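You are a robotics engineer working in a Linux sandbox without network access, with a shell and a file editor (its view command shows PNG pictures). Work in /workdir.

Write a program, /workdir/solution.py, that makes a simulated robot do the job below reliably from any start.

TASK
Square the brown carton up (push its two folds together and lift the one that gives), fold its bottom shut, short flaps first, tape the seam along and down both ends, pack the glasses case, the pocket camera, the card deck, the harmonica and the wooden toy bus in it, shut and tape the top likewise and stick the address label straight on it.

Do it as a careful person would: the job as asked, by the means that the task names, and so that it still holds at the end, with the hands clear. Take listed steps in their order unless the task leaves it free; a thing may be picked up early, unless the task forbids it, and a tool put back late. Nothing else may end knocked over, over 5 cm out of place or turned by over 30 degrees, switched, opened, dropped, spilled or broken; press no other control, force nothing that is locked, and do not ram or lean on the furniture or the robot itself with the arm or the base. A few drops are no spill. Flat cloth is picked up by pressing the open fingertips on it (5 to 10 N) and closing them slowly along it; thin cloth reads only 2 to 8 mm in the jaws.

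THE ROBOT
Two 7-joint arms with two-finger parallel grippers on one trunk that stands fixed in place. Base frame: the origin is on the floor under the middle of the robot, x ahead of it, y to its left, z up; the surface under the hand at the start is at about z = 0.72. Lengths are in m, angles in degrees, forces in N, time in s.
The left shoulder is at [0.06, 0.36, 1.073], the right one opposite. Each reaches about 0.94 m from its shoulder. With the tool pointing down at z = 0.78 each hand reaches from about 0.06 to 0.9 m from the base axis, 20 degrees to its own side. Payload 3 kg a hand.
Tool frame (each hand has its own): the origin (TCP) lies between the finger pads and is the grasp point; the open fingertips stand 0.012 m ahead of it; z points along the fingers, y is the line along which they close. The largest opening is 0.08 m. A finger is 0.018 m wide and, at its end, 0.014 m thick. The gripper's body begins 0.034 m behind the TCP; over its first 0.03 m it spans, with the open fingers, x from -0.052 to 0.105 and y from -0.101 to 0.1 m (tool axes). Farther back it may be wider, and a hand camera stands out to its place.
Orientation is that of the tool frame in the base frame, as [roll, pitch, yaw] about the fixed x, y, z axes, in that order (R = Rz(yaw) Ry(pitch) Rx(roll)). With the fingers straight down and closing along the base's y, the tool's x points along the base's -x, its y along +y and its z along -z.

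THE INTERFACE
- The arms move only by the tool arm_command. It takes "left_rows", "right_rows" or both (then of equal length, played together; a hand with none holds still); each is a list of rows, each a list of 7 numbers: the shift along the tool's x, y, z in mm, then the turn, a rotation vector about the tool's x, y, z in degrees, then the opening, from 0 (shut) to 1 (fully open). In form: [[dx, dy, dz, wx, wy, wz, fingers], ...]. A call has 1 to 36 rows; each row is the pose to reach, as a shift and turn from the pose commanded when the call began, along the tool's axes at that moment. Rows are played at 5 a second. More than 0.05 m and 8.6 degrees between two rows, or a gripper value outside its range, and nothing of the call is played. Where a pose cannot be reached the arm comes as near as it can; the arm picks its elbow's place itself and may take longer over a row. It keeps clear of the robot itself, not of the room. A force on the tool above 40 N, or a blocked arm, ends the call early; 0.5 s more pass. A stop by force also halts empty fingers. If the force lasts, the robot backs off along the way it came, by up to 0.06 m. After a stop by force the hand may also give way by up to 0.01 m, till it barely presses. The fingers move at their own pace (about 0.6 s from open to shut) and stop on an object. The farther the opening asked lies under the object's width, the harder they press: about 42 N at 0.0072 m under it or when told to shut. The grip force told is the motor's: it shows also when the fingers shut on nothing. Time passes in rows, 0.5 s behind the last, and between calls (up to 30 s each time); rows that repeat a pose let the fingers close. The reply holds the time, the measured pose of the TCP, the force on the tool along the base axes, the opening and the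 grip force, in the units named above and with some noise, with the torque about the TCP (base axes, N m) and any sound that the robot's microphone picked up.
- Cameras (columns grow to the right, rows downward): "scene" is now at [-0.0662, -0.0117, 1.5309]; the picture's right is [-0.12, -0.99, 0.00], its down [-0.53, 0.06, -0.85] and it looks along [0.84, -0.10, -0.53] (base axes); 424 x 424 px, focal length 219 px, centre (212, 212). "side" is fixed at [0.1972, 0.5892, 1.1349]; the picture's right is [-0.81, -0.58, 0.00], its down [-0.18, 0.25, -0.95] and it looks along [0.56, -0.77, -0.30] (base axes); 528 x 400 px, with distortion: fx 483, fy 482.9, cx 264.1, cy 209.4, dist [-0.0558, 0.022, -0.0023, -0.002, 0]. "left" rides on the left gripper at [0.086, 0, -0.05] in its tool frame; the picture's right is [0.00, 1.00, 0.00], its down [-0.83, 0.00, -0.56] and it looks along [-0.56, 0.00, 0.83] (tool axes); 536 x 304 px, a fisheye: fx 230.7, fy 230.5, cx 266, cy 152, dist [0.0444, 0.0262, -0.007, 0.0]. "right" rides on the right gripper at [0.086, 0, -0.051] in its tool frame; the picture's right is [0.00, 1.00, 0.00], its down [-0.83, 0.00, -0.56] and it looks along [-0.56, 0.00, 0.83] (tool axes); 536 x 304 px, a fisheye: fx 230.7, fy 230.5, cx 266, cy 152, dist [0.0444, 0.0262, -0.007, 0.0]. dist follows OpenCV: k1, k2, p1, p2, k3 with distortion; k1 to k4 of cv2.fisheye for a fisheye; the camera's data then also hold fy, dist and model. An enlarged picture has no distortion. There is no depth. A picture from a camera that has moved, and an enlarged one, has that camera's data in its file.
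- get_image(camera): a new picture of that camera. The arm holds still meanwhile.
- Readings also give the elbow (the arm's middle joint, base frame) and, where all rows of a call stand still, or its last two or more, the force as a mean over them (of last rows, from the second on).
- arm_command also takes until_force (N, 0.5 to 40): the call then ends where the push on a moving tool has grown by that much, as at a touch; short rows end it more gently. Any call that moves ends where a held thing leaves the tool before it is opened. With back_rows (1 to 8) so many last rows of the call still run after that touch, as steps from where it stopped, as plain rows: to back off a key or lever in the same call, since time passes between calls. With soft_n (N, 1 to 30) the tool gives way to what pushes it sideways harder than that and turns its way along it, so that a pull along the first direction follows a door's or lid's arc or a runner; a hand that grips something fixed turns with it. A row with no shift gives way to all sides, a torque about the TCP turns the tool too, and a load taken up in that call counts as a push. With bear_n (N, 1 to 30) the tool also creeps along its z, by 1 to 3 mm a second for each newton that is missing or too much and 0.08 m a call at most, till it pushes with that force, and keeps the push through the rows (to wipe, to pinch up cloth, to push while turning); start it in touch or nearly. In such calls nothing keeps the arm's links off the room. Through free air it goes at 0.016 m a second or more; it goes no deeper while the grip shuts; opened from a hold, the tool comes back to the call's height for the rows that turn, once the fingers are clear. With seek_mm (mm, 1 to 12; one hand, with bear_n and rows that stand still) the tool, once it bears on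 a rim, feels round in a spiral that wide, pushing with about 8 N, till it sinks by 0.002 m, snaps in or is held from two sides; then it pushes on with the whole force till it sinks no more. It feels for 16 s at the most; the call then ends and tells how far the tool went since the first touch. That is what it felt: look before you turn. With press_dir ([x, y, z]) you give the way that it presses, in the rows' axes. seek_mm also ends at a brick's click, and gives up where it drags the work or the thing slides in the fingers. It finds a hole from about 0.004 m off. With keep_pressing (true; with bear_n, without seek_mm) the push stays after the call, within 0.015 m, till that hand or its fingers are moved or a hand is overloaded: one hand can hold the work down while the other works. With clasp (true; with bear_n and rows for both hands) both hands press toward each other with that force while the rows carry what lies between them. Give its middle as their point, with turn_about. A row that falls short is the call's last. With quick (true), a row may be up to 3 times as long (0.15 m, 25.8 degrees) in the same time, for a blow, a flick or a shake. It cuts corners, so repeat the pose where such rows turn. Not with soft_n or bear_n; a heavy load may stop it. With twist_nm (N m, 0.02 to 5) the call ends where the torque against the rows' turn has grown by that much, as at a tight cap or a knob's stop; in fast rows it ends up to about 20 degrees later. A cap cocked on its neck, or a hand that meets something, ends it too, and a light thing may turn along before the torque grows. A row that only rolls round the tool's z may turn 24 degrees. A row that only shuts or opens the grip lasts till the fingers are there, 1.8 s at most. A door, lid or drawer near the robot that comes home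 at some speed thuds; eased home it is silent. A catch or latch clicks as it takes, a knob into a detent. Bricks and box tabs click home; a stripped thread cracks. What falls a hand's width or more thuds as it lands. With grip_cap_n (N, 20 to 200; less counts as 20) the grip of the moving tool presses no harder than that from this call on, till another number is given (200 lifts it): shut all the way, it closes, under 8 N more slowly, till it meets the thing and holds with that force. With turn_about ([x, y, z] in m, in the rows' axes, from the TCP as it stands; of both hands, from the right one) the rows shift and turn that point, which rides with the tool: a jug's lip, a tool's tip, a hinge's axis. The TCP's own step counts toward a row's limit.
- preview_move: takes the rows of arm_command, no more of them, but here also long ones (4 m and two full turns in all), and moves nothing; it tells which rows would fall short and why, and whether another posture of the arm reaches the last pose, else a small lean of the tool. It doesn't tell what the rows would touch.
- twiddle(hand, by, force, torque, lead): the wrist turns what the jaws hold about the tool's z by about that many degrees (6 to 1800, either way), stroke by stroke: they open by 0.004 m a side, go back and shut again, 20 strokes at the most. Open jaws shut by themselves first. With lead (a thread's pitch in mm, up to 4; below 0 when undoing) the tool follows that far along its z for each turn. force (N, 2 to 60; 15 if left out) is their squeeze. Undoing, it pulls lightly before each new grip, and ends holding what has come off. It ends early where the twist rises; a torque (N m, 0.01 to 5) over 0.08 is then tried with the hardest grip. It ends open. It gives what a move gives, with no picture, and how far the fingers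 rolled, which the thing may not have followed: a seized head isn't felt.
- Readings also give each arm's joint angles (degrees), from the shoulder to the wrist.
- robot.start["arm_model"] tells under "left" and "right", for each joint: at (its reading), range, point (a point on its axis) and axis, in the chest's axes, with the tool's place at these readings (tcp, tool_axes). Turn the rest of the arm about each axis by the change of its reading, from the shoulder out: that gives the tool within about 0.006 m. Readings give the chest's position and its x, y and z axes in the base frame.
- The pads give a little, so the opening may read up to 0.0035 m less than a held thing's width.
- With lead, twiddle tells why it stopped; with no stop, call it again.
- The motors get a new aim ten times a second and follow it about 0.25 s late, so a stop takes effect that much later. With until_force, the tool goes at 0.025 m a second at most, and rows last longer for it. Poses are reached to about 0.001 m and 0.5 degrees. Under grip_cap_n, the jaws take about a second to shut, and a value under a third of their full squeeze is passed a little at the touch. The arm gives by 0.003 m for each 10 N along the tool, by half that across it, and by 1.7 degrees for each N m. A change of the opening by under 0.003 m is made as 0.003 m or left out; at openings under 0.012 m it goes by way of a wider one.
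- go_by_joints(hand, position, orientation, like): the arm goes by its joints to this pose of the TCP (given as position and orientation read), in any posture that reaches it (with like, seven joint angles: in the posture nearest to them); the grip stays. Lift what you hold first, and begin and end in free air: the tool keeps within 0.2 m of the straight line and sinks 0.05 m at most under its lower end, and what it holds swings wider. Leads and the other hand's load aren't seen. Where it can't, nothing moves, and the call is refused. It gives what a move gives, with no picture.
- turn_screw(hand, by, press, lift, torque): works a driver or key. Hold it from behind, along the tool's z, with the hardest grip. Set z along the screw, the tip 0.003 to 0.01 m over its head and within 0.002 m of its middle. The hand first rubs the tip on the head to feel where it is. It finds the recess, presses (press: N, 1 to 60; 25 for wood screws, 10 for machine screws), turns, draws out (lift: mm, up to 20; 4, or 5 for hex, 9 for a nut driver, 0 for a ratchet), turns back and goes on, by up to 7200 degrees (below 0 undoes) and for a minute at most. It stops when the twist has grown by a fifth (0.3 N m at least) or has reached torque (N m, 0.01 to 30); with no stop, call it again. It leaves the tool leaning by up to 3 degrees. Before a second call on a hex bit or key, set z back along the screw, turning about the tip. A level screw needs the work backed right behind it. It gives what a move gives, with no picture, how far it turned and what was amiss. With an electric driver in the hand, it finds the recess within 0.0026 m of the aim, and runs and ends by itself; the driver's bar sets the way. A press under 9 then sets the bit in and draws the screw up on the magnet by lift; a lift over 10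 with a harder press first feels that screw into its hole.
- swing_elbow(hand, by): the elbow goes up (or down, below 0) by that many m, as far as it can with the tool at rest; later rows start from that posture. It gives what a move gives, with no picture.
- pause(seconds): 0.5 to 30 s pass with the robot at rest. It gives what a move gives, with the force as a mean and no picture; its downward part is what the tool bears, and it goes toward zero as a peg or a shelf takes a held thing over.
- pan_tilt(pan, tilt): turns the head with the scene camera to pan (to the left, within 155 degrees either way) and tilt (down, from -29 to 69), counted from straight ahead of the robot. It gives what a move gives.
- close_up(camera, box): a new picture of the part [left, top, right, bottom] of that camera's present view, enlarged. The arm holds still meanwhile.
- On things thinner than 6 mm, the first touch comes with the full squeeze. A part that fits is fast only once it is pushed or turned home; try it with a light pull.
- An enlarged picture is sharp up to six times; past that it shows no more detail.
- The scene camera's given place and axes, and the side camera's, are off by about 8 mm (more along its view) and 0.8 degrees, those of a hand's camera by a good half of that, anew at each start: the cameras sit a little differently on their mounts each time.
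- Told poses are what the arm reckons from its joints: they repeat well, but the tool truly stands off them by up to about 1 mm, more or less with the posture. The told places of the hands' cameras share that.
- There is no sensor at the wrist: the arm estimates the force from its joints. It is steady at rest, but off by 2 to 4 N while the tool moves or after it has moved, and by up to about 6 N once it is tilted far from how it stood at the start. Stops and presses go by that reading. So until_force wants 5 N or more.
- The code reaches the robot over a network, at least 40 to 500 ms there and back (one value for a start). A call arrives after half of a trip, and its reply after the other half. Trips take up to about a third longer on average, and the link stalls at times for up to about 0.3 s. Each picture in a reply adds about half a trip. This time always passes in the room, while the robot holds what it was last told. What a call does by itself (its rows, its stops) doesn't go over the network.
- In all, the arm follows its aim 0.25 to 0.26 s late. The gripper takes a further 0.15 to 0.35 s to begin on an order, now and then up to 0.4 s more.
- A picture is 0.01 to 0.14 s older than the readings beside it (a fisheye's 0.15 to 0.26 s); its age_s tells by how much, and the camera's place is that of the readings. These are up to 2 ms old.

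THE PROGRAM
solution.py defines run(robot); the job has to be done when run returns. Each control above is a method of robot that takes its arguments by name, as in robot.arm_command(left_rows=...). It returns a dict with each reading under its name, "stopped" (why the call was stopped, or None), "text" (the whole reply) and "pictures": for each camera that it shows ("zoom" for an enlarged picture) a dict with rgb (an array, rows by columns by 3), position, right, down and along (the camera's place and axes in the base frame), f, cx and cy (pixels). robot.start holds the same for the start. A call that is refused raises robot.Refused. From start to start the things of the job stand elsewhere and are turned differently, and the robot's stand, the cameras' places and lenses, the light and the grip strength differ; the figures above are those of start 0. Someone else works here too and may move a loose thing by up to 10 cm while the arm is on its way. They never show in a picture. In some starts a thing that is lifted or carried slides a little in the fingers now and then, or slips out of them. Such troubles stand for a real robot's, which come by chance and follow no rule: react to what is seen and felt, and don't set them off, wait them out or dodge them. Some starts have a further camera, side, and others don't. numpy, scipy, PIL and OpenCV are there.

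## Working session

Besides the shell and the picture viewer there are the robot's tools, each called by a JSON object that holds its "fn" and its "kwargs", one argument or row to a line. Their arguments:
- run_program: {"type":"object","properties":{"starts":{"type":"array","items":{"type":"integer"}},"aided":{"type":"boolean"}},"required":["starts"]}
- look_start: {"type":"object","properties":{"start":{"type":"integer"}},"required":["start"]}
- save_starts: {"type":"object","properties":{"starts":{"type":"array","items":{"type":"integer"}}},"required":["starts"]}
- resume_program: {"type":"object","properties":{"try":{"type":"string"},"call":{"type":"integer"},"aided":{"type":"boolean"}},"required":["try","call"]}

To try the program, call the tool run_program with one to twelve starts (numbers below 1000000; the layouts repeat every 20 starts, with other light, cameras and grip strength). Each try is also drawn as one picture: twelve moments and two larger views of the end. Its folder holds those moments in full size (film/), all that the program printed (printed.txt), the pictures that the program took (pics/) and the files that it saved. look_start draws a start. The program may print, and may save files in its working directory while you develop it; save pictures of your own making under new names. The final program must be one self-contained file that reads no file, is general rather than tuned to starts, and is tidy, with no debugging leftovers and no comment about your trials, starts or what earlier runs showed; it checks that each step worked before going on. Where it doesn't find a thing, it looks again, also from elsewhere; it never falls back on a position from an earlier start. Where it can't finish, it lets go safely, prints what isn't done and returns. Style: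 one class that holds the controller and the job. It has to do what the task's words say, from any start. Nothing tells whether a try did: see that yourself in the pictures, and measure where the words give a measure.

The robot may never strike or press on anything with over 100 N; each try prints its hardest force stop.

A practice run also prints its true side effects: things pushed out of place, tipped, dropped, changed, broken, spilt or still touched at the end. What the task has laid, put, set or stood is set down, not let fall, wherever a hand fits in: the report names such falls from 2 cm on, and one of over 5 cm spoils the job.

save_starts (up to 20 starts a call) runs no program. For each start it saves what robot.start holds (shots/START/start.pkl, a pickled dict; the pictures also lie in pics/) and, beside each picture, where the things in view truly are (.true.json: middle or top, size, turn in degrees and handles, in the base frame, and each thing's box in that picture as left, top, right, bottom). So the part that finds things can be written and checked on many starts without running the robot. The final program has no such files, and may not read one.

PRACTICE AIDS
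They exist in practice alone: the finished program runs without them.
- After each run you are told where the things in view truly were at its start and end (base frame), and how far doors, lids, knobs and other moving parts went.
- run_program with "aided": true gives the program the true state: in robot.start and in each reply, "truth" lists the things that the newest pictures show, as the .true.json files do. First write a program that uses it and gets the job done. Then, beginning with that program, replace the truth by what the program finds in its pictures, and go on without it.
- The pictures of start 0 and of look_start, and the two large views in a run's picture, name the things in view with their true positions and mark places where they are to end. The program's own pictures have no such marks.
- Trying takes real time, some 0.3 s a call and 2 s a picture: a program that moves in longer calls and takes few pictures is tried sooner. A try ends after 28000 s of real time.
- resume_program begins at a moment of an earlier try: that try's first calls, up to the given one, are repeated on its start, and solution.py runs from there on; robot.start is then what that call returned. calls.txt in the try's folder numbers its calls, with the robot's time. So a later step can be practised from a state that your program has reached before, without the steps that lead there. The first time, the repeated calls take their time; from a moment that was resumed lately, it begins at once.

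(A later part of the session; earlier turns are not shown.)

```bash
cd /workdir; sed -n 1,420p w/src/d_job.py
```

```text
# --------------------------------------------------------------------------------------------- job

class CartonJob:
    """Drives both arms through the job and looks at the work before and after each step."""

    def __init__(self, robot):
        self.robot, self.reading, self.sounds = robot, robot.start, []
        self.pose = {hand: self.measured(hand) for hand in HANDS}
        self.camera_error = {camera: np.zeros(6) for camera in CAMERAS}
        self.scene = self.board = self.carton = None
        self.floor, self.form, self.places, self.packed = 0.72, "lying", {}, []
        self.gun_slide, self.far_skew, self.roller = 0.0, 0.0, np.zeros(4)

    def steps(self):
        return [("find the work", self.survey),
                ("square the carton up", self.square_up),
                ("stand it bottom up", self.stand_up),
                ("fold the short bottom flaps", self.fold_short_flaps),
                ("turn it for taping", lambda: self.turn_to(TAPE_PLACE)),
                ("fold the long bottom flaps", self.fold_long_flaps),
                ("tape the bottom", self.tape_seam),
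                ("set it upright", self.turn_over),
                ("spread its long flaps", self.spread_long_flaps),
                ("turn it for packing", lambda: self.turn_to(PACK_PLACE)),
                *[("pack the " + name, lambda name=name: self.pack(name)) for name in GOODS],
                ("fold the short top flaps", self.fold_short_flaps),
                ("turn it for taping", lambda: self.turn_to(TAPE_PLACE)),
                ("fold the long top flaps", self.fold_long_flaps),
                ("tape the top", self.tape_seam),
                ("stick the label on", self.stick_label),
                ("take the hands away", self.park)]

    def run(self):
        steps = self.steps()
        for number, (_, step) in enumerate(steps):
            try:
                step()
            except (RuntimeError, self.robot.Refused) as trouble:
                print("Gave up (%s). Not done: %s." % (trouble, "; ".join(name for name, _ in steps[number:])))
                self.back_off()
                return
        print("The carton is packed, taped and labelled.")

    def until(self, done, act, look=None, tries=3):
        """Act and look till the work is done; an attempt that meets trouble is broken off."""
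        reason = "it didn't work"
        for _ in range(tries):
            if done():
                return
            try:
                act()
            except RuntimeError as trouble:
                reason = trouble
                print("Trying again:", trouble)
                self.back_off()
            (look or self.see_carton)()
        if not done():
            raise RuntimeError(reason)

    # Motion. A pose is the TCP's position, the tool's axes and the opening from 0 to 1.

    def measured(self, hand):
        turn = Rotation.from_euler("xyz", self.reading[hand + "_orientation"], degrees=True).as_matrix()
        return np.array(self.reading[hand + "_position"], float), turn, min(1.0, self.gap(hand) / 0.08)

    def gap(self, hand):
        return self.reading[hand + "_finger_gap"]

    def force(self, hand):
        return np.array(self.reading[hand + "_contact_force"], float)

    def wait(self, seconds=0.5):
        self.reading = self.robot.pause(seconds=seconds)

    def move(self, left=None, right=None, step=0.04, turn=8.0, **options):
        """Run one hand or both together to a pose or through a list of poses, by so much a row at most."""
        tables = {hand: np.array([np.r_[p, split_turn(hand, axes), opening] for p, axes, opening in
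                                  [self.pose[hand], *(keys if isinstance(keys, list) else [keys])]])
                  for hand, keys in zip(HANDS, (left, right)) if keys is not None}
        change = np.diff(np.array(list(tables.values())), axis=1)
        counts = np.maximum(np.linalg.norm(change[..., :3], axis=-1) / step,
                            (np.linalg.norm(change[..., 3:6], axis=-1) + np.abs(change[..., 6])) / turn).max(0)
        counts = np.maximum(np.ceil(counts - 1e-6), 1).astype(int)
        paths = {hand: [(row[:3], join_turn(row[3:7]), end[7]) for start, end, n in zip(table, table[1:], counts)
                        for row in np.linspace(start, end, n + 1)[1:]] for hand, table in tables.items()}
        for first in range(0, counts.sum(), 36):
            self.play({hand: path[first:first + 36] for hand, path in paths.items()}, options)

    def play(self, paths, options):
        """One arm command. Raises RuntimeError where it is stopped or falls short."""
        rows = {}
        for hand, path in paths.items():
            origin, axes, _ = self.pose[hand]
            rows[hand + "_rows"] = [np.r_[(p - origin) @ axes * 1000, Rotation.from_matrix(axes.T @ turn).as_rotvec(
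                degrees=True), opening].tolist() for p, turn, opening in path]
        self.reading = self.robot.arm_command(**rows, **options)
        lines = self.reading["text"].split("\n")
        self.sounds += [word.strip(",.;") for line in lines if line.startswith("heard") for word in line.split()]
        trouble = self.reading["stopped"] or next((line for line in lines if "short by" in line), None)
        for hand, path in paths.items():
            self.pose[hand] = (*self.measured(hand)[:2], path[0][2]) if trouble else path[-1]
        if trouble:
            raise RuntimeError(trouble)

    def move_together(self, pairs, **options):
        """Run both hands through a list of pairs of poses."""
        self.move([pair[0] for pair in pairs], [pair[1] for pair in pairs], **options)

    def move_hand(self, hand, keys, **options):
        self.move(**{hand: keys}, **options)

    def shift(self, hand, by, **options):
        self.move_hand(hand, moved(self.pose[hand], by), **options)

    def set_fingers(self, hand, opening, rows=4, **options):
        self.move_hand(hand, [moved(self.pose[hand], opening=opening)] * rows, **options)

    def lower(self, hand, pose, slack=0.012):
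        """Set a load down: go slowly toward a pose, and stop a little short of it if the load is borne there."""
        try:
            self.move_hand(hand, pose, step=0.005, until_force=7)
        except RuntimeError:
            if np.linalg.norm(self.pose[hand][0] - pose[0]) > slack:
                raise

    def raise_elbow(self, hand):
        """The elbows drift aside as the arms work; on top they keep the forearms clear of the flaps."""
        joints = np.array(self.reading[hand + "_joint angles"], float)
        if abs(joints[2]) > 10:
            position, turn, _ = self.pose[hand]
            like = joints + joints[2] * np.array([cos(joints[1]), 0, -1, 0, sin(joints[1]), 0, 0])
            self.reading = self.robot.go_by_joints(hand=hand, position=position.tolist(), like=like.tolist(),
                                                   orientation=Rotation.from_matrix(turn).as_euler("xyz", True).tolist())

    def bear_down(self, hand, pose, force):
        """Press down with a force, from a pose that about touches; returns how far under it the hand ends."""
        self.move_hand(hand, moved(pose, UP * 0.008), step=0.01)
        free, depth = self.force(hand)[2], 0.001
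        for _ in range(7):
            self.move_hand(hand, moved(pose, UP * -depth), step=0.003)
            missing = force + free - self.force(hand)[2]
            if abs(missing) < 1.5:
                break
            depth += np.clip(missing / 2300, -0.004, 0.004)
        return (pose[0] - self.pose[hand][0])[2]

    def settle(self):
        """Come to rest in free air, and make sure that the hands are where they are thought to be."""
        self.wait()
        for hand in HANDS:
            (position, turn, opening), (found, found_turn, _) = self.pose[hand], self.measured(hand)
            twist = np.degrees(Rotation.from_matrix(turn.T @ found_turn).magnitude())
            if np.linalg.norm(self.force(hand)) < 8 and (np.linalg.norm(found - position) > 0.003 or twist > 1.5):
                self.pose[hand] = found, found_turn, opening

    def parked(self, hand):
        return np.array([0.54, -0.18 + 0.46 * SIDE[hand], 1.1]), rz(-30 * SIDE[hand]) @ DOWN, 1.0

    def park(self):
        self.move(*map(self.parked, HANDS))

    def back_off(self):
        """Ease the fingers open, draw each hand back along its own axis and lift it."""
        for hand in HANDS:
            for stage in range(3):
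                position, turn, opening = self.pose[hand]
                target = [(position, turn, min(1.0, self.gap(hand) / 0.08 + 0.12)),
                          (position - turn[:, 2] * 0.04, turn, opening),
                          (at(position, max(position[2], self.carton_top() + 0.06)), turn, opening)][stage]
                try:
                    self.move_hand(hand, [target] * 3, step=0.02)
                except (RuntimeError, self.robot.Refused):
                    pass

    # Looking.

    def look(self, camera, centre=None, size=None):
        """A calibrated view, without the hands; the scene camera's is enlarged to a size about a centre."""
        if centre is None:
            picture = self.robot.get_image(camera=camera)["pictures"][camera]
        else:
            half = size / 2 * self.scene["focal"][0] / np.linalg.norm(centre - self.scene["eye"])
            box = np.clip(np.tile(project(self.scene, centre), 2) + [-half, -half, half, half], 0,
                          min(self.scene["green"].shape))
            picture = self.robot.close_up(camera=camera, box=[int(v) for v in box])["pictures"]["zoom"]
        view = corrected(make_view(camera, picture), self.camera_error[camera])
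        for hand in HANDS:
            position, turn, opening = self.measured(hand)
            view["blind"] += placed(hand_solids(opening)[:3 if hand == camera else None], position, turn)
            if camera == "scene":
                elbow = np.array(self.reading[hand + "_elbow"])
                forearm = stretch(hand, position, turn)[1] - elbow
                view["blind"] += placed([block(0.15, 0.15, -0.05, 0.45, bevel=0.04)], elbow, frame(forearm, UP))
        return view

    def survey(self):
        """Find the board, calibrate the cameras on it and on the flat carton, and find the other things."""
        self.move(*[(at(self.pose[hand][0], 1.08), self.pose[hand][1], 1.0) for hand in HANDS])
        self.move(*[moved(self.parked(hand), [0, 0.08 * SIDE[hand], -0.05]) for hand in HANDS])
        for pan in (-14, 15, -45):
            self.reading = self.robot.pan_tilt(pan=pan, tilt=42)
            self.wait()
            self.scene = self.look("scene")
            views = [self.look("scene", at(0.76 * heading(pan), self.floor), 1.25)]
            self.board = find_board(views, self.floor)
            if self.board is not None:
                break
        else:
            raise RuntimeError("no work board in sight")
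        for x, left, right, z, yaw, tilt in ((0.66, 0.31, -0.24, 1.0, 0, 12), (0.72, 0.33, -0.29, 0.99, -80, 5),
                                             (0.65, 0.31, -0.27, 0.94, 0, 32), (0.69, 0.25, -0.25, 0.98, 75, 18)):
            self.move(*[(np.array([x, self.board[1] + y, z]), grasp_turn(yaw * SIDE[hand], tilt), 1.0)
                        for hand, y in zip(HANDS, (left, right))])
            self.settle()
            views += [self.look(hand) for hand in HANDS]
        self.study(views)

    def study(self, views):
        self.board, self.floor, self.carton, self.camera_error, share = calibrate(views, self.board, self.floor)
        views = [corrected(view, self.camera_error[view["camera"]]) for view in views[1:]]
        for name in [*GOODS, "tape gun", "label"]:
            self.find(name, views, self.board, (0.26, 0.55))

    def find(self, name, views, centre, reach):
        place = find_thing(views, name, centre, reach, self.floor, self.carton_solids())
        if place is not None:
            self.places[name] = place
        return place is not None

    def carton_solids(self):
        return carton_body(self.form, self.carton, self.floor)

    def carton_top(self):
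        return self.floor + (2 * WALL_SHORT if self.form == "lying" else MIDDLE[self.form] + CREASE_LONG + FLAP)

    def crease(self, height=CREASE_LONG):
        """The point over the carton's middle that is level with its upper creases."""
        return at(self.carton, self.floor + MIDDLE[self.form] + height)

    def viewpoint(self, hand):
        return at(self.carton, self.carton_top() + 0.1) + [-0.02, 0.17 * SIDE[hand], 0], rz(-90 * SIDE[hand]) @ DOWN, 1.0

    def see_carton(self):
        """Look at the carton with both hands and the head, and bring its form and values up to date."""
        self.move(*map(self.viewpoint, HANDS))
        for hand in HANDS:
            self.raise_elbow(hand)
        self.settle()
        views = [self.look(hand) for hand in HANDS] + [self.look("scene", at(self.carton, self.floor + 0.1), 0.56)]
        self.judge_carton(views)
        return views

    def judge_carton(self, views):
        raise NotImplementedError

    def near(self, place, distance=0.025, angle=7):
        return np.linalg.norm(self.carton[:2] - place[:2]) < distance and abs(wrap(self.carton[2] - place[2])) < angle

    def face(self, direction):
        """Of the two ways along the carton, reckon with the one nearer to a direction."""
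        if cos(self.carton[2] - direction) < 0:
            self.carton[4:] = np.roll(self.carton[4:], 2)
        self.carton[2] = wrap(self.carton[2], direction)
        return heading(self.carton[2]), heading(self.carton[2] + 90)

    # Squaring up and turning over.

    def square_up(self):
        self.see_carton()
        self.until(lambda: self.carton[3] > 78, self.push_folds)

    def push_folds(self):
        """Push the two folds together, lift the right one, and bend the walls past square for a while."""
        corner, axes = self.carton[3], rz(self.carton[2])
        table = np.array([(2, 31, 0, 0, 0, 0), (5, 28, 0, 0, 0, 0), (10, 22, 1, 0, 0, 0), (17, 18, 2, 0, 0, 3),
                          (25, 14, 3, 0.008, 0, 8), (35, 11, 3, 0.025, 0, 16), (45, 10, 3, 0.045, 8, 25),
                          (55, 10, 3, 0.065, 16, 33), (65, 11, 3, 0.085, 25, 40), (75, 12, 3, 0.095, 32, 44),
                          (86, 12, 3, 0.095, 35, 45)])
        first = [np.interp(corner, table[:, 0], column) for column in table.T]
        fold = at(self.carton, 0) + axes @ [-0.037, HALF_LONG + HALF_SHORT * cos(corner) + first[3], 0]

        def fingers(angle, push, lift, slide, left_lean, right_lean):
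            """Both shut hands at a corner angle, with a push along the short wall and a lift across it."""
            force = np.array([0, push * cos(angle) + lift * sin(angle), lift * cos(angle) - push * sin(angle)])
            left_turn, right_turn = rx(-left_lean) @ rz(-90) @ DOWN, rx(-right_lean) @ rz(90) @ DOWN
            stop = force[1] * np.interp(angle, [25, 35, 86], [1, 0.6, 0.3]) / 1800
            left = np.array([0, 0.009 + 0.004 * sin(2 * left_lean) - stop,
                             0.012 * cos(left_lean) + 0.009 * sin(left_lean) + np.interp(angle, [25, 50], [0.002, 0.006])])
            right = (np.array([0, -2 * (HALF_LONG + HALF_SHORT * cos(angle)), CARD + 2 * HALF_SHORT * sin(angle)])
                     + right_turn @ [0.009 + 0.003 * sin(min(angle, 90)), 0, -0.0045] + force / [1800, 1800, 3000])
            return [(at(fold, self.floor) + axes @ (p - [0, slide, 0]), axes @ turn, 0.0)
                    for p, turn in ((left, left_turn), (right, right_turn))]

        def beside():
            return [moved(pose, axes @ [0, 0.011 * SIDE[hand], 0])
                    for hand, pose in zip(HANDS, fingers(corner, 0, 0, *first[3:]))]

        self.move(*[moved(pose, UP * 0.05) for pose in beside()])
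        self.move(*[moved(pose, UP * 0.003) for pose in beside()], step=0.01, until_force=12)
        if corner < 5:
            self.move(*[[moved(pose, UP * -0.005)] * 3 for pose in beside()], step=0.002)
            self.touch_floor()
        self.move(*beside())
        self.move(*fingers(*first), step=0.0025)
        rest = table[table[:, 0] > corner + 1]
        self.move_together([fingers(*row) for row in tween([first, *rest], 36 * len(rest) // 10)])
        self.move(right=[fingers(angle, 13, 3, *table[-1, 3:])[1] for angle in (88, 90, 92)])
        self.move(left=[moved(self.pose["left"], by) for by in ([0, 0.025, 0.02], [0, 0.04, 0.06], [0, 0.2, 0.18])])
        self.move(right=[fingers(angle, np.interp(angle, [92, 100, 120, 135], [13, 11, 6, 2]), 3, *table[-1, 3:])[1]
                         for angle in range(93, 136, 2)])
        self.wait(30)
        self.move(right=[fingers(angle, 0, 0, *table[-1, 3:])[1] for angle in range(130, 79, -5)])
        self.shift("right", [0, -0.03, 0.04])
        self.carton[:2], self.carton[3] = (fold + axes @ [0.037, -table[-1, 3] - HALF_LONG, 0])[:2], 88

    def touch_floor(self):
        """Take the board's height from the fingertips that are pressed on it."""
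        felt = [self.measured(hand)[0][2] - 0.012 for hand in HANDS if self.force(hand)[2] > 4]
        if felt:
            self.floor = float(np.mean(felt))

    def roll(self, direction, half, height, angles, place, form):
        """Clasp the carton between the open hands, roll it about the line between them and set it down."""
        def clasp(centre, direction, angle, standoff):
            slope, poses = 12 * np.clip(cos(angle) / cos(45), -1, 1), []
            spoke = about(heading(direction), angle) @ -UP
            for hand in HANDS:
                inward = -SIDE[hand] * heading(direction)
                reach = half + standoff + 0.012 * cos(slope) + 0.009 * sin(slope)
                poses.append((centre - inward * reach, frame(inward * cos(slope) + spoke * sin(slope),
                                                             inward * sin(slope) - spoke * cos(slope)), 0.9))
            return poses

        first, last = angles
        start, lifted, squeeze = at(self.carton, self.floor + height), self.floor + 0.191, -0.0065
        middle = HALF_SHORT + CARD if self.form == "lying" else MIDDLE[self.form]
        final = wrap(place[2], 90, 90)
        end = at(place, self.floor + MIDDLE[form] + 0.001) + about(heading(final), last - first) @ UP * (height - middle)
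        self.move_together([clasp(at(start, lifted + 0.08), direction, max(first, -90), 0.06),
                            clasp(at(start, lifted + 0.01), direction, first, 0.04)])
        self.move(*clasp(start, direction, first, 0.02), step=0.02)
        self.move(*clasp(start, direction, first, squeeze), step=0.004)
        self.wait()
        if min(self.force(hand) @ heading(direction) * SIDE[hand] for hand in HANDS) < 4:
            raise RuntimeError("the carton is not between the hands")
        self.move(*clasp(at(start, lifted), direction, first, squeeze), step=0.02)
        self.move_together([clasp(at(row, lifted), *row[2:], squeeze) for row in tween(
            [(*start[:2], direction, first), (*end[:2], final, last)], (last - first) // 6)], turn=8.5)
        self.move(*clasp(end + UP * 0.007, final, last, squeeze), step=0.02)
        self.move(*clasp(end, final, last, squeeze), step=0.002)
        self.move(*clasp(end, final, last, 0.02), step=0.006)
        self.form, self.carton = form, np.r_[place, self.carton[3], 0, 0, 0, 0]
        self.move(*clasp(at(end, self.carton_top() + 0.04), final, last, 0.06))

    def stand_up(self):
        self.until(lambda: self.form == "inverted",
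                   lambda: self.roll(self.carton[2] + 90, WALL_LONG + CARD / 2, 0.111, (-45, 45), FOLD_PLACE, "inverted"))

    def turn_over(self):
        self.see_carton()
        self.face(0)
        self.until(lambda: self.form == "upright",
                   lambda: self.roll((self.carton[2] + FLIP_PLACE[2]) / 2 + 90, WALL_SHORT + CARD / 2, 0.111, (-180, 0), FLIP_PLACE, "upright"))

    def turn_to(self, place):
        self.until(lambda: self.near(place), lambda: self.swing(place))

    def swing(self, place):
        """Pinch a standing flap and carry the carton round by it, or drag it when it is packed."""
        by_long = self.carton[[5, 7]].max() > 45
        side = wrap(self.carton[2] + 90, 240) if by_long else wrap(self.carton[2], 120)
        turned = wrap(place[2] - self.carton[2])
        radius, height = (WALL_SHORT, CREASE_LONG) if by_long else (WALL_LONG, CREASE_SHORT)
        fold = self.carton[4 + round((side - self.carton[2] - 90) / 90) % 4]
        lift = 0.0 if self.packed else 0.04 if self.form == "inverted" else 0.012
        start, end = self.crease(height), at(place, self.crease(height)[2])

        def pinch(part, opening, fold=0.0, raised=0.0):
            direction = side + turned * part
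            position = (start + (end - start) * part + heading(direction) * (radius - 0.065 * sin(fold))
                        + UP * (0.065 * cos(fold) + raised))
            return position, rz(direction - (270 if by_long else 90)) @ DOWN, opening

        wide = 0.45 + abs(fold) / 140
        self.move(self.parked("left"), pinch(0, wide, fold, 0.08))
        self.move(right=pinch(0, wide, fold), step=0.02, until_force=10)
        self.move(right=[pinch(0, wide + (0.25 - wide) * part, fold * (1 - part)) for part in np.linspace(0, 1, 9)])
        self.set_fingers("right", 0.0, 5, grip_cap_n=20)
        self.move(right=pinch(0, 0.0, 0, lift), step=0.012)
        self.move(right=[pinch(part, 0.0, 0, lift) for part in np.linspace(0, 1, 19)])
        self.move(right=pinch(1, 0.0), step=0.007)
        self.move(right=[pinch(1, 0.2)] * 3 + [pinch(1, 0.2 + 0.05 * k, fold * k / 6) for k in range(1, 7)])
        self.shift("right", UP * 0.06)
        self.carton[:3] = *place[:2], self.carton[2] + turned

    # Flaps.

    def fold_short_flaps(self):
        self.until(lambda: self.carton[[5, 7]].min() > 72, self.press_short_flaps)

    def press_short_flaps(self):
        """One finger of each hand folds a short flap and holds it well inside, so that it stays down."""
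        along, across = self.face(90)

        def fingers(inward, height):
            poses = []
            for hand in HANDS:
                out = along * SIDE[hand]
                turn = frame(-out * sin(15) - UP * cos(15),
                             across * cos(15) + (out * cos(15) - UP * sin(15)) * sin(15))
                tip = self.crease(CREASE_SHORT) + out * (HALF_LONG - inward) + UP * height - across * 0.005
                poses.append((tip - turn @ [0, -0.047 * np.sign(turn[:, 1] @ out), 0.012], turn, 1.0))
            return poses

        self.move(*fingers(-0.04, 0.12))
        self.move(*fingers(-0.025, 0.058), step=0.02, until_force=10)
        self.move_together([fingers(*row) for row in tween(
            [(-0.025, 0.058), (-0.012, 0.056), (0.002, 0.055), (0.017, 0.05), (0.028, 0.04), (0.034, 0.028),
```

```bash
cd /workdir; sed -n 420,833p w/src/d_job.py
```

```text
            [(-0.025, 0.058), (-0.012, 0.056), (0.002, 0.055), (0.017, 0.05), (0.028, 0.04), (0.034, 0.028),
             (0.038, 0.014), (0.038, 0.002), (0.038, -0.008)], 16)])
        self.move_together([fingers(0.037, -0.025), fingers(0.0315, -0.0345)], step=0.0035)
        self.wait(30 if self.packed else 15)
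        self.move(*fingers(0.03, 0.11), step=0.03)
        self.carton[[5, 7]] = 85

    def spread_long_flaps(self):
        self.until(lambda: self.carton[[4, 6]].max() < -22, self.bend_long_flaps)

    def bend_long_flaps(self):
        """Bend the long flaps outward by their edges, to make room for the hand."""
        along, across = self.face(0)

        def fingers(angle, standoff=0.0):
            poses = []
            for hand in HANDS:
                out, turn = across * SIDE[hand], grasp_turn(self.carton[2] + 90 * SIDE[hand], 55)
                edge = (self.crease() - along * 0.03 * SIDE[hand] + out * (HALF_SHORT + FLAP * sin(angle))
                        + UP * FLAP * cos(angle))
                poses.append((edge + turn @ [0.009 + standoff, 0, 0.005], turn, 0.0))
            return poses

        start = max(-self.carton[[4, 6]].max(), 0)
        self.move(*[moved(pose, UP * 0.04) for pose in fingers(start, 0.015)])
        self.move_together([fingers(start, 0.015)] + [fingers(angle) for angle in np.linspace(start, 68, 13)])
        self.wait()
        self.move_together([fingers(angle, 0.003) for angle in range(68, 15, -10)] + [fingers(15, 0.03)])
        self.carton[[4, 6]] = -36

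    def fold_long_flaps(self):
        self.until(lambda: self.carton[[4, 6]].min() > 82, self.press_long_flaps, self.see_held_carton)

    def press_long_flaps(self):
        """Fold both long flaps at once; the left hand ends astride the seam and holds them shut."""
        along, across = self.face(0)
        turns = {"left": grasp_turn(self.carton[2] + 135, 45), "right": grasp_turn(self.carton[2] + 115, -48)}

        def finger(hand, offset, radius, angle, press, opening=0.0):
            out = across * SIDE[hand]
            normal = out * cos(angle) + UP * sin(angle)
            point = (self.crease() + along * offset + out * (WALL_SHORT - radius * sin(angle))
                     + UP * radius * cos(angle) + normal * CARD / 2)
            return touching(point, normal, turns[hand], press, opening)

        def fingers(angle, press):
            return (finger("left", -0.045, 0.068, angle, press),
                    finger("right", -0.035, np.interp(angle, [50, 90], [0.068, 0.045]), angle, press))

        start = min(self.carton[[4, 6]].min() - 4, 0)
        self.move(*[moved(pose, UP * 0.11) for pose in fingers(start, -0.022)])
        self.move(*fingers(start, -0.022), step=0.02)
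        self.move_together([fingers(angle, np.interp(angle, [-20, 0, 30, 80, 90], [-0.006, 0, 0.002, 0.002, 0.004]))
                            for angle in np.linspace(start, 90, int((90 - start) / 4))])
        self.move(left=[finger("left", -0.045 - 0.006 * k, 0.068 + 0.0027 * k, 90, 0.004, 0.125 * k) for k in range(1, 6)])
        self.shift("right", [0, -0.03, 0.05])
        self.shift("left", UP * -0.007)
        self.carton[4:] = 90

    def far_viewpoint(self):
        along, across = self.face(0)
        return self.crease() + along * 0.13 - across * 0.1 + UP * 0.1, rz(self.carton[2] + 160) @ DOWN, 1.0

    def see_held_carton(self):
        """Look at the carton with the right hand from two places while the left holds it."""
        if self.force("left")[2] < 5:
            return self.see_carton()
        views = []
        for pose in (moved(self.viewpoint("right"), [-0.02, -0.02, -0.05]), self.far_viewpoint()):
            self.move(right=pose)
            self.wait()
            views.append(self.look("right"))
        views += [self.look("left"), self.look("scene", at(self.carton, self.floor + 0.1), 0.56)]
        self.judge_carton(views)
        return views

    # Tape.

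    def tape_seam(self):
        home = self.take_gun()
        try:
            self.draw_tape()
        finally:
            self.put_gun_back(home)
        self.check_tape()

    def take_gun(self):
        """Take the tape gun by its handle, and return the pose in which it lay."""
        def grip():
            place = self.places["tape gun"]
            return at(place, self.floor + GUN_GRIP_HEIGHT) + heading(place[2]) * GUN_GRIP, grasp_turn(place[2], -20), 0.7

        for _ in range(4):
            self.move(right=(at(self.places["tape gun"], 1.02) + [0.05, 0.0, 0], grasp_turn(65, 12), 1.0))
            self.approach("right", "tape gun", grip, 0.12)
            try:
                self.move(right=moved(grip(), UP * 0.012), step=0.02, until_force=10)
                self.move(right=grip(), step=0.003)
                self.set_fingers("right", 0.0, 6, grip_cap_n=200)
                self.shift("right", UP * 0.04, step=0.01)
                if 0.015 < self.gap("right") < 0.03:
                    return grip()
            except RuntimeError as trouble:
                print("Trying again:", trouble)
            self.move(right=[moved(grip(), UP * 0.01), moved(grip(), UP * 0.12)], step=0.02)
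        raise RuntimeError("no hold on the tape gun")

    def gun_pose(self, along, height, tilt, strain=0.0, aside=0.0):
        """The right hand's pose with the roller so far toward the robot from the top's middle, and so high.

        With a strain the hand turns on by that angle, so that the jaws spring the roller against a wall.
        At the ends the gun stands a few degrees askew, which keeps the arm's joints off their limits.
        """
        travel = -heading(self.carton[2])
        handle, blade = travel * sin(tilt) - UP * cos(tilt), -travel * cos(tilt) - UP * sin(tilt)
        skew = np.interp(tilt, [-55, -25, -10, 8], [max(GUN_NEAR_HEADING - self.carton[2], 1.5), 0, 0, self.far_skew])
        gun = rz(skew) @ np.column_stack([handle, blade, np.cross(handle, blade)])
        along += np.sign(along) * 0.022 * abs(sin(skew))
        roller = self.crease(CREASE_LONG + CARD / 2) + travel * along + UP * height + [0, -aside, 0]
        return roller - gun @ GUN_ROLLER - handle * self.gun_slide, gun @ grasp_turn(-strain, -20), 0.0

    def roll_gun(self, *keys, step=0.006):
        """Move the roller on through keys of gun_pose."""
        poses = []
        for key in np.array(keys):
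            change = key - self.roller
            count = int(np.ceil(max(np.hypot(*change[:2]) / step, abs(change[2:].sum()) / 3, 1)))
            poses += [self.gun_pose(*row) for row in tween([self.roller, key], count)]
            self.roller = key
        self.move(right=poses)

    def draw_tape(self):
        """Roll one strip up the far end, along the seam and down the near end, where it is cut."""
        along, across = self.face(0)
        self.gun_slide, self.far_skew, self.roller = 0.0, 0.0, np.array([-0.145, 0.03, 0, 0])
        tail, tilt, strain = -0.0425 if self.packed else -0.05, 20, 0
        while tilt > 8 and stretch("right", *self.gun_pose(-0.135, tail, tilt, 3)[:2])[0] > 0.708:
            self.far_skew, tilt = (self.far_skew - 1, tilt) if self.far_skew > -5 else (self.far_skew, tilt - 1)
        self.move(right=[moved(self.pose["right"], [-0.02, 0.02, 0.2]), self.gun_pose(-0.13, 0.08, -25, 0, 0.15),
                         self.gun_pose(*self.roller)])
        self.see_gun()
        self.roll_gun((-0.135, tail, tilt, 0), step=0.015)
        self.sounds.clear()
        self.roll_gun((-0.119, tail, tilt, 0), step=0.003)
        while "rip" not in self.sounds and strain < 8:
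            strain += 2
            self.roll_gun((-0.119, tail, tilt, strain))
        self.roll_gun((-0.119, tail, tilt, strain + 4), (-0.119, -0.006, tilt, strain + 4))
        self.roll_gun((-0.124, -0.006, tilt, 0), (-0.125, 0.012, tilt - 5, 0), (-0.108, 0.021, -10, 0))
        self.gun_slide = 0.0035 - self.bear_down("right", self.gun_pose(-0.108, 0.0115, -10), 9)
        self.roller[1] = 0.008
        self.roll_gun((-0.01, 0.008, -10, 0))
        self.see_gun()
        hold = touching(self.crease(CREASE_LONG + CARD / 2) + across * 0.055, UP, grasp_turn(self.carton[2] + 95, 50),
                        opening=0.9)
        self.move(left=[moved(self.pose["left"], UP * 0.03), moved(hold, UP * 0.02)])
        self.bear_down("left", hold, 23)
        self.roll_gun((0.07, 0.008, -15, 0), (0.106, 0.008, -25, 0))
        self.roll_gun((0.112, 0.014, -45, 0), (0.126, 0.012, -62, 0), (0.131, 0, -68, 0), (0.13, -0.007, -70, 0))
        self.roll_down(tail)
        self.roll_gun((0.124, tail, -70, 0), (0.135, tail, -68, 0))
        self.roll_gun((0.135, 0.03, -55, 0), (0.13, 0.09, -35, 0), step=0.02)
        self.raise_elbow("right")
        self.see_gun()
        self.move(right=self.gun_pose(0.08, 0.09, -35, 0, 0.15))
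        self.move(left=[moved(hold, [0, 0.03, 0.05]), self.parked("left")])

    def roll_down(self, tail):
        """Roll down the near end with enough force to lay the tape, and too little to shift the carton."""
        def key(height, push):
            return 0.1255 - min(push, 0.006), height, -70, -max(push - 0.006, 0) / 0.0016

        self.wait()
        free, push = self.force("right"), 0.001
        for height in np.linspace(-0.007, tail, 4):
            for _ in range(4):
                self.roll_gun(key(height, push), step=0.004)
                missing = 7 - (free - self.force("right")) @ heading(self.carton[2])
                if abs(missing) < 1 or missing > 0 and push >= 0.013:
                    break
                push = min(push + np.clip(missing / 2000, -0.003, 0.003), 0.013)

    def see_gun(self):
        self.wait()
        return self.look("scene", self.pose["right"][0] - UP * 0.1, 0.4)

    def put_gun_back(self, home):
        self.move(right=[moved(home, [-0.02, 0.02, 0.24], 0.0), moved(home, UP * 0.1, 0.0)])
        self.move(right=moved(home, UP * 0.025, 0.0), step=0.02)
        self.lower("right", moved(home, UP * 0.001, 0.0), 0.02)
        self.set_fingers("right", 0.7)
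        self.move(right=[moved(home, [-0.02, 0, 0.12]), moved(home, [-0.02, 0.1, 0.27])])

    def check_tape(self):
        self.move(right=self.far_viewpoint())
        self.wait()
        return [self.look("right"), self.look("scene", self.crease(0.03), 0.32)]

    # The goods.

    def obstacles(self, but):
        return self.carton_solids() + [solid for name, place in self.places.items() if name != but
                                       for solid in obstacle(name, place, self.floor)]

    def approach(self, hand, name, grasp, distance):
        """Look for a thing from here, then from just before its grasp, till it is found where it was."""
        earlier = None
        for _ in range(4):
            self.wait()
            view, before = self.look(hand), self.places[name]
            if not self.find(name, [view], before, 0.22):
                self.search(name)
                view = None
            elif earlier and np.linalg.norm(self.places[name][:2] - before[:2]) < 0.012:
                self.find(name, [earlier, view], before, 0.1)
                return
            earlier = view
            pose = grasp()
            self.move_hand(hand, moved(pose, -pose[1][:, 2] * distance / 2 + UP * distance / 2))
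        raise RuntimeError("the %s is not where it was seen" % name)

    def search(self, name):
        raise RuntimeError("the %s is not in sight" % name)

    def plan_grasp(self, hand, name, place, obstacles):
        """The most upright and central grasp that is in reach and clear of everything, or None."""
        good = GOODS[name]
        opening = min(1.0, (good["size"][1] + 0.03) / 0.08)
        solids, target = hand_solids(opening), sum(thing_bodies(name, place, self.floor), [])
        points, corners, options = edge_points(solids), edge_points(target), []
        choices = {"left": ([15, 0, 30, 38, 45, 52, -20], range(-24, 25, 6), [0, 0.1, 0.2, 0.3]),
                   "right": ([15], [0], [0])}[hand]
        for flip, lean, tilt, skew, offset in product((0, 180), {0, 4, -4, 8, -8, good["lean"], -good["lean"]}, *choices):
            direction = wrap(place[2], 90 * SIDE[hand]) + flip
            turn = grasp_turn(direction + skew, tilt, lean)
            height = max(good["grasp"], 0.003 - (points @ turn[2]).min())
            position = at(place, self.floor + height) + heading(direction) * offset * good["size"][0]
            length = max(stretch(hand, position + UP * rise, turn)[0] for rise in (0, 0.07))
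            if length < 0.7145 and abs(split_turn(hand, turn)[3] + 30 * SIDE[hand]) < 155:
                options.append((abs(lean) + abs(tilt - 15) / 4 + abs(skew) / 2 + flip / 60 + 50 * offset
                                + 600 * max(length - 0.695, 0), position, turn))
        best, least = None, np.inf
        for cost, position, turn in sorted(options, key=lambda option: option[0]):
            if cost < least and clearance(stretch(hand, position, turn)[1][None], obstacles) > 0.075:
                room = min(clearance(corners, placed(solids, position, turn)),
                           *[clearance(points @ turn.T + position + UP * rise, obstacles + target)
                             for rise in (0, 0.03, 0.07)])
                cost += 2500 * max(0.006 - room, 0)
                if room > 0 and cost < least:
                    best, least = (position, turn, opening), cost
        return best

    def pick(self, hand, name):
        """Grasp one of the goods and lift it; returns the grasp's pose."""
        def grasp():
            pose = self.plan_grasp(hand, name, self.places[name], self.obstacles(name))
            if pose is None:
                raise RuntimeError("no clear grasp on the " + name)
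            return pose

        pose = grasp()
        self.move_hand(hand, within_reach(hand, (at(pose[0], self.floor + 0.26), pose[1], 1.0)))
        self.approach(hand, name, grasp, 0.11)
        pose = grasp()
        self.move_hand(hand, moved(pose, UP * 0.055))
        self.move_hand(hand, pose, step=0.01, until_force=10)
        self.set_fingers(hand, 0.0, 7, grip_cap_n=20)
        self.shift(hand, UP * 0.06, step=0.012)
        if abs(self.gap(hand) - GOODS[name]["size"][1]) > 0.012:
            self.move_hand(hand, moved(pose, UP * 0.002, 0.0), step=0.012, until_force=10)
            raise RuntimeError("no proper hold on the " + name)
        return pose

    def bring_over(self, name):
        """The left hand sets a thing down where the right hand can take it."""
        obstacles, width = self.obstacles(name), GOODS[name]["size"][1]
        front = self.board[0] - self.board[3] / 2 + width / 2 + 0.012
        spots = [np.array([front + x, y, 100.0]) for x in np.arange(0, 0.2, 0.01) for y in np.arange(0.0, 0.2, 0.01)]
        for spot in sorted(spots, key=lambda spot: np.hypot(spot[0] - 0.58, spot[1] - 0.09)):
            if (clearance(edge_points(obstacle(name, spot, self.floor + 0.002)), obstacles) > 0.02
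                    and self.plan_grasp("right", name, spot, obstacles)):
                break
        else:
            raise RuntimeError("no room to hand the %s over" % name)
        position, turn, opening = self.pick("left", name)
        swing = rz(wrap(spot[2] - np.degrees(np.arctan2(turn[1, 1], turn[0, 1])) + 90))
        end = at(spot, position[2] + 0.001) + swing @ at(position[:2] - self.places[name][:2], 0), swing @ turn, 0.0
        self.move(left=moved(end, UP * 0.06))
        self.move(left=moved(end, UP * 0.03), step=0.012)
        self.lower("left", end, 0.02)
        self.set_fingers("left", opening)
        self.shift("left", UP * 0.08)
        self.places[name] = spot

    def pack(self, name):
        def attempt():
            if not self.plan_grasp("right", name, self.places[name], self.obstacles(name)):
                self.move(right=self.parked("right"))
                self.bring_over(name)
            self.move(left=moved(self.parked("left"), [0, 0.16, -0.08]))
            self.lay_in(name, self.pick("right", name)[0][2] - self.floor)

        self.until(lambda: name in self.packed, attempt, tries=5)

    def lay_in(self, name, grasp_height):
        """Lay the held thing across the carton; those that lie at its ends are tipped in and pushed home."""
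        good, along = GOODS[name], self.face(90)[0]
        tip, laid = good["tip"], good["laid"] + grasp_height - good["grasp"]

        def inside(lean, height, opening, offset=0.0):
            position = self.crease(CARD / 2 - CREASE_SHORT) + along * (offset - 0.0785 * sin(lean)) + UP * height
            return position, rz(self.carton[2] - 90) @ rx(-lean) @ ry(15) @ DOWN, opening

        self.shift("right", UP * 0.03)
        self.see_held(name)
        self.move(right=[(at(self.pose["right"][0], inside(0, 0.25, 0)[0][2]), *self.pose["right"][1:]),
                         inside(0, 0.25, 0.0), inside(0, 0.2, 0.0)])
        self.raise_elbow("right")
        self.move(right=inside(0, max(laid + 0.015, 0.08), 0.0), step=0.015, until_force=12)
        self.move(right=inside(tip, laid + 0.015, 0.0), step=0.012, turn=4)
        self.lower("right", inside(tip, laid, 0.0))
        opening = min(1.0, (self.gap("right") + 0.013) / 0.08)
        self.set_fingers("right", opening)
        self.packed.append(name)
        del self.places[name]
        self.move(right=inside(tip, laid + 0.035, opening), step=0.015)
        if tip:
            end = -np.sign(tip)
            self.move(right=[inside(0, 0.085, opening)] + [inside(0, 0.085, 0.0)] * 3 + [inside(11 * end, 0.06, 0.0)])
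            self.move(right=inside(11 * end, 0.031, 0.0), step=0.008)
            self.move(right=[inside(11 * end * (1 - k), 0.031, k, 0.002 * end * k) for k in np.linspace(0.1, 1, 10)])
            self.move(right=[inside(0, 0.031, 1.0, 0.002 * end), inside(0, 0.085, 0.8)])
        self.move(right=inside(0, 0.16, 0.8), step=0.025)
        self.see_inside()
        self.move(right=inside(0, 0.25, 1.0))

    def see_held(self, name):
        self.wait()
        return self.look("right")

    def see_inside(self):
        self.wait()
        return self.look("right")

    # The label.

    def stick_label(self):
        self.see_carton()
        self.peel_label()
        self.lay_label()
        self.check_label()

    def label_pose(self, hinge, direction, angle, gap, depth=0.019):
        """The right hand with its lower finger under the label's end, bent up by an angle about a hinge."""
        turn = rz(direction) @ ry(-33) @ rz(90) @ DOWN
        edge = (hinge + (UP * sin(angle) - heading(direction) * cos(angle)) * LABEL_LENGTH / 3
                - heading(direction + 90) * LABEL_PINCH)
        return edge + turn[:, 2] * (depth - 0.012) + turn[:, 1] * np.sign(turn[2, 1]) * gap / 2, turn, gap / 0.08

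    def peel_label(self):
        """Get a finger under the label's free end, bend it up, pinch it and lift the label off."""
        def pose(angle=0.0, gap=0.04):
            place = self.places["label"]
            hinge = at(place, self.floor + LABEL_HEIGHT) - heading(place[2]) * (LABEL_LENGTH / 6)
            return self.label_pose(hinge, place[2], angle, gap, 0.017)

        self.move(self.parked("left"), (at(self.places["label"], 1.0) - [0.03, 0, 0], grasp_turn(45, 8), 1.0))
        self.approach("right", "label", pose, 0.12)
        back = heading(self.places["label"][2]) * -0.012
        self.move(right=moved(pose(), back + UP * 0.04))
        self.move(right=moved(pose(), back - UP * 0.004), step=0.01, until_force=10)
        self.move(right=moved(pose(), UP * -0.004), step=0.004)
        self.move(right=[pose(angle, np.interp(angle, [0, 30, 57], [0.04, 0.025, 0.013]))
                         for angle in np.linspace(0, 57, 11)])
        self.move(right=[pose(57, gap) for gap in (0.009, 0.005, 0.002, 0, 0, 0, 0)], grip_cap_n=20)
        self.shift("right", UP * 0.04, step=0.005)
        self.shift("right", [-0.03, 0, 0.12], step=0.012)

    def lay_label(self):
        """Lay the label along one top flap, far end first, and press it down all over."""
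        along, across = self.face(0)
        direction = self.carton[2]
        centre = self.crease(CREASE_LONG + CARD / 2) - along * 0.025 + across * 0.04

        def pose(angle, gap=0.0):
            hinge = (centre + along * LABEL_LENGTH / 2 + UP * 0.001
                     + (UP * sin(angle) - along * cos(angle)) * LABEL_LENGTH * 2 / 3)
            return self.label_pose(hinge, direction, 57, gap)

        def finger(offset, aside, lean):
            return touching(centre + along * offset + across * aside, UP, grasp_turn(direction + 95, lean))

        self.move(right=moved(pose(65), UP * 0.04))
        self.see_held("label")
        self.move(right=moved(pose(65), UP * 0.01), step=0.01)
        self.move(right=[pose(angle) for angle in np.linspace(65, 0, 15)])
        hold = finger(0.047, 0.022, 65)
        self.move(left=[moved(hold, across * 0.08 + UP * 0.1), moved(hold, UP * 0.02)])
        self.bear_down("left", hold, 7)
        self.move(right=[pose(0, gap) for gap in (0.013, 0.013, 0.013, 0.02, 0.02)])
        self.shift("right", self.pose["right"][1][:, 2] * -0.04, step=0.004)
        self.move(right=[moved(self.pose["right"], [0, -0.1, 0.08]), self.parked("right")])
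        for offset in (0.038, 0.0, -0.038):
            press = finger(offset, 0.0, 45)
            self.move(left=[moved(self.pose["left"], UP * 0.025), moved(press, UP * 0.025)])
            self.bear_down("left", press, 9)
        self.shift("left", UP * 0.06)

    def check_label(self):
        self.see_carton()


def run(robot):
    CartonJob(robot).run()
```

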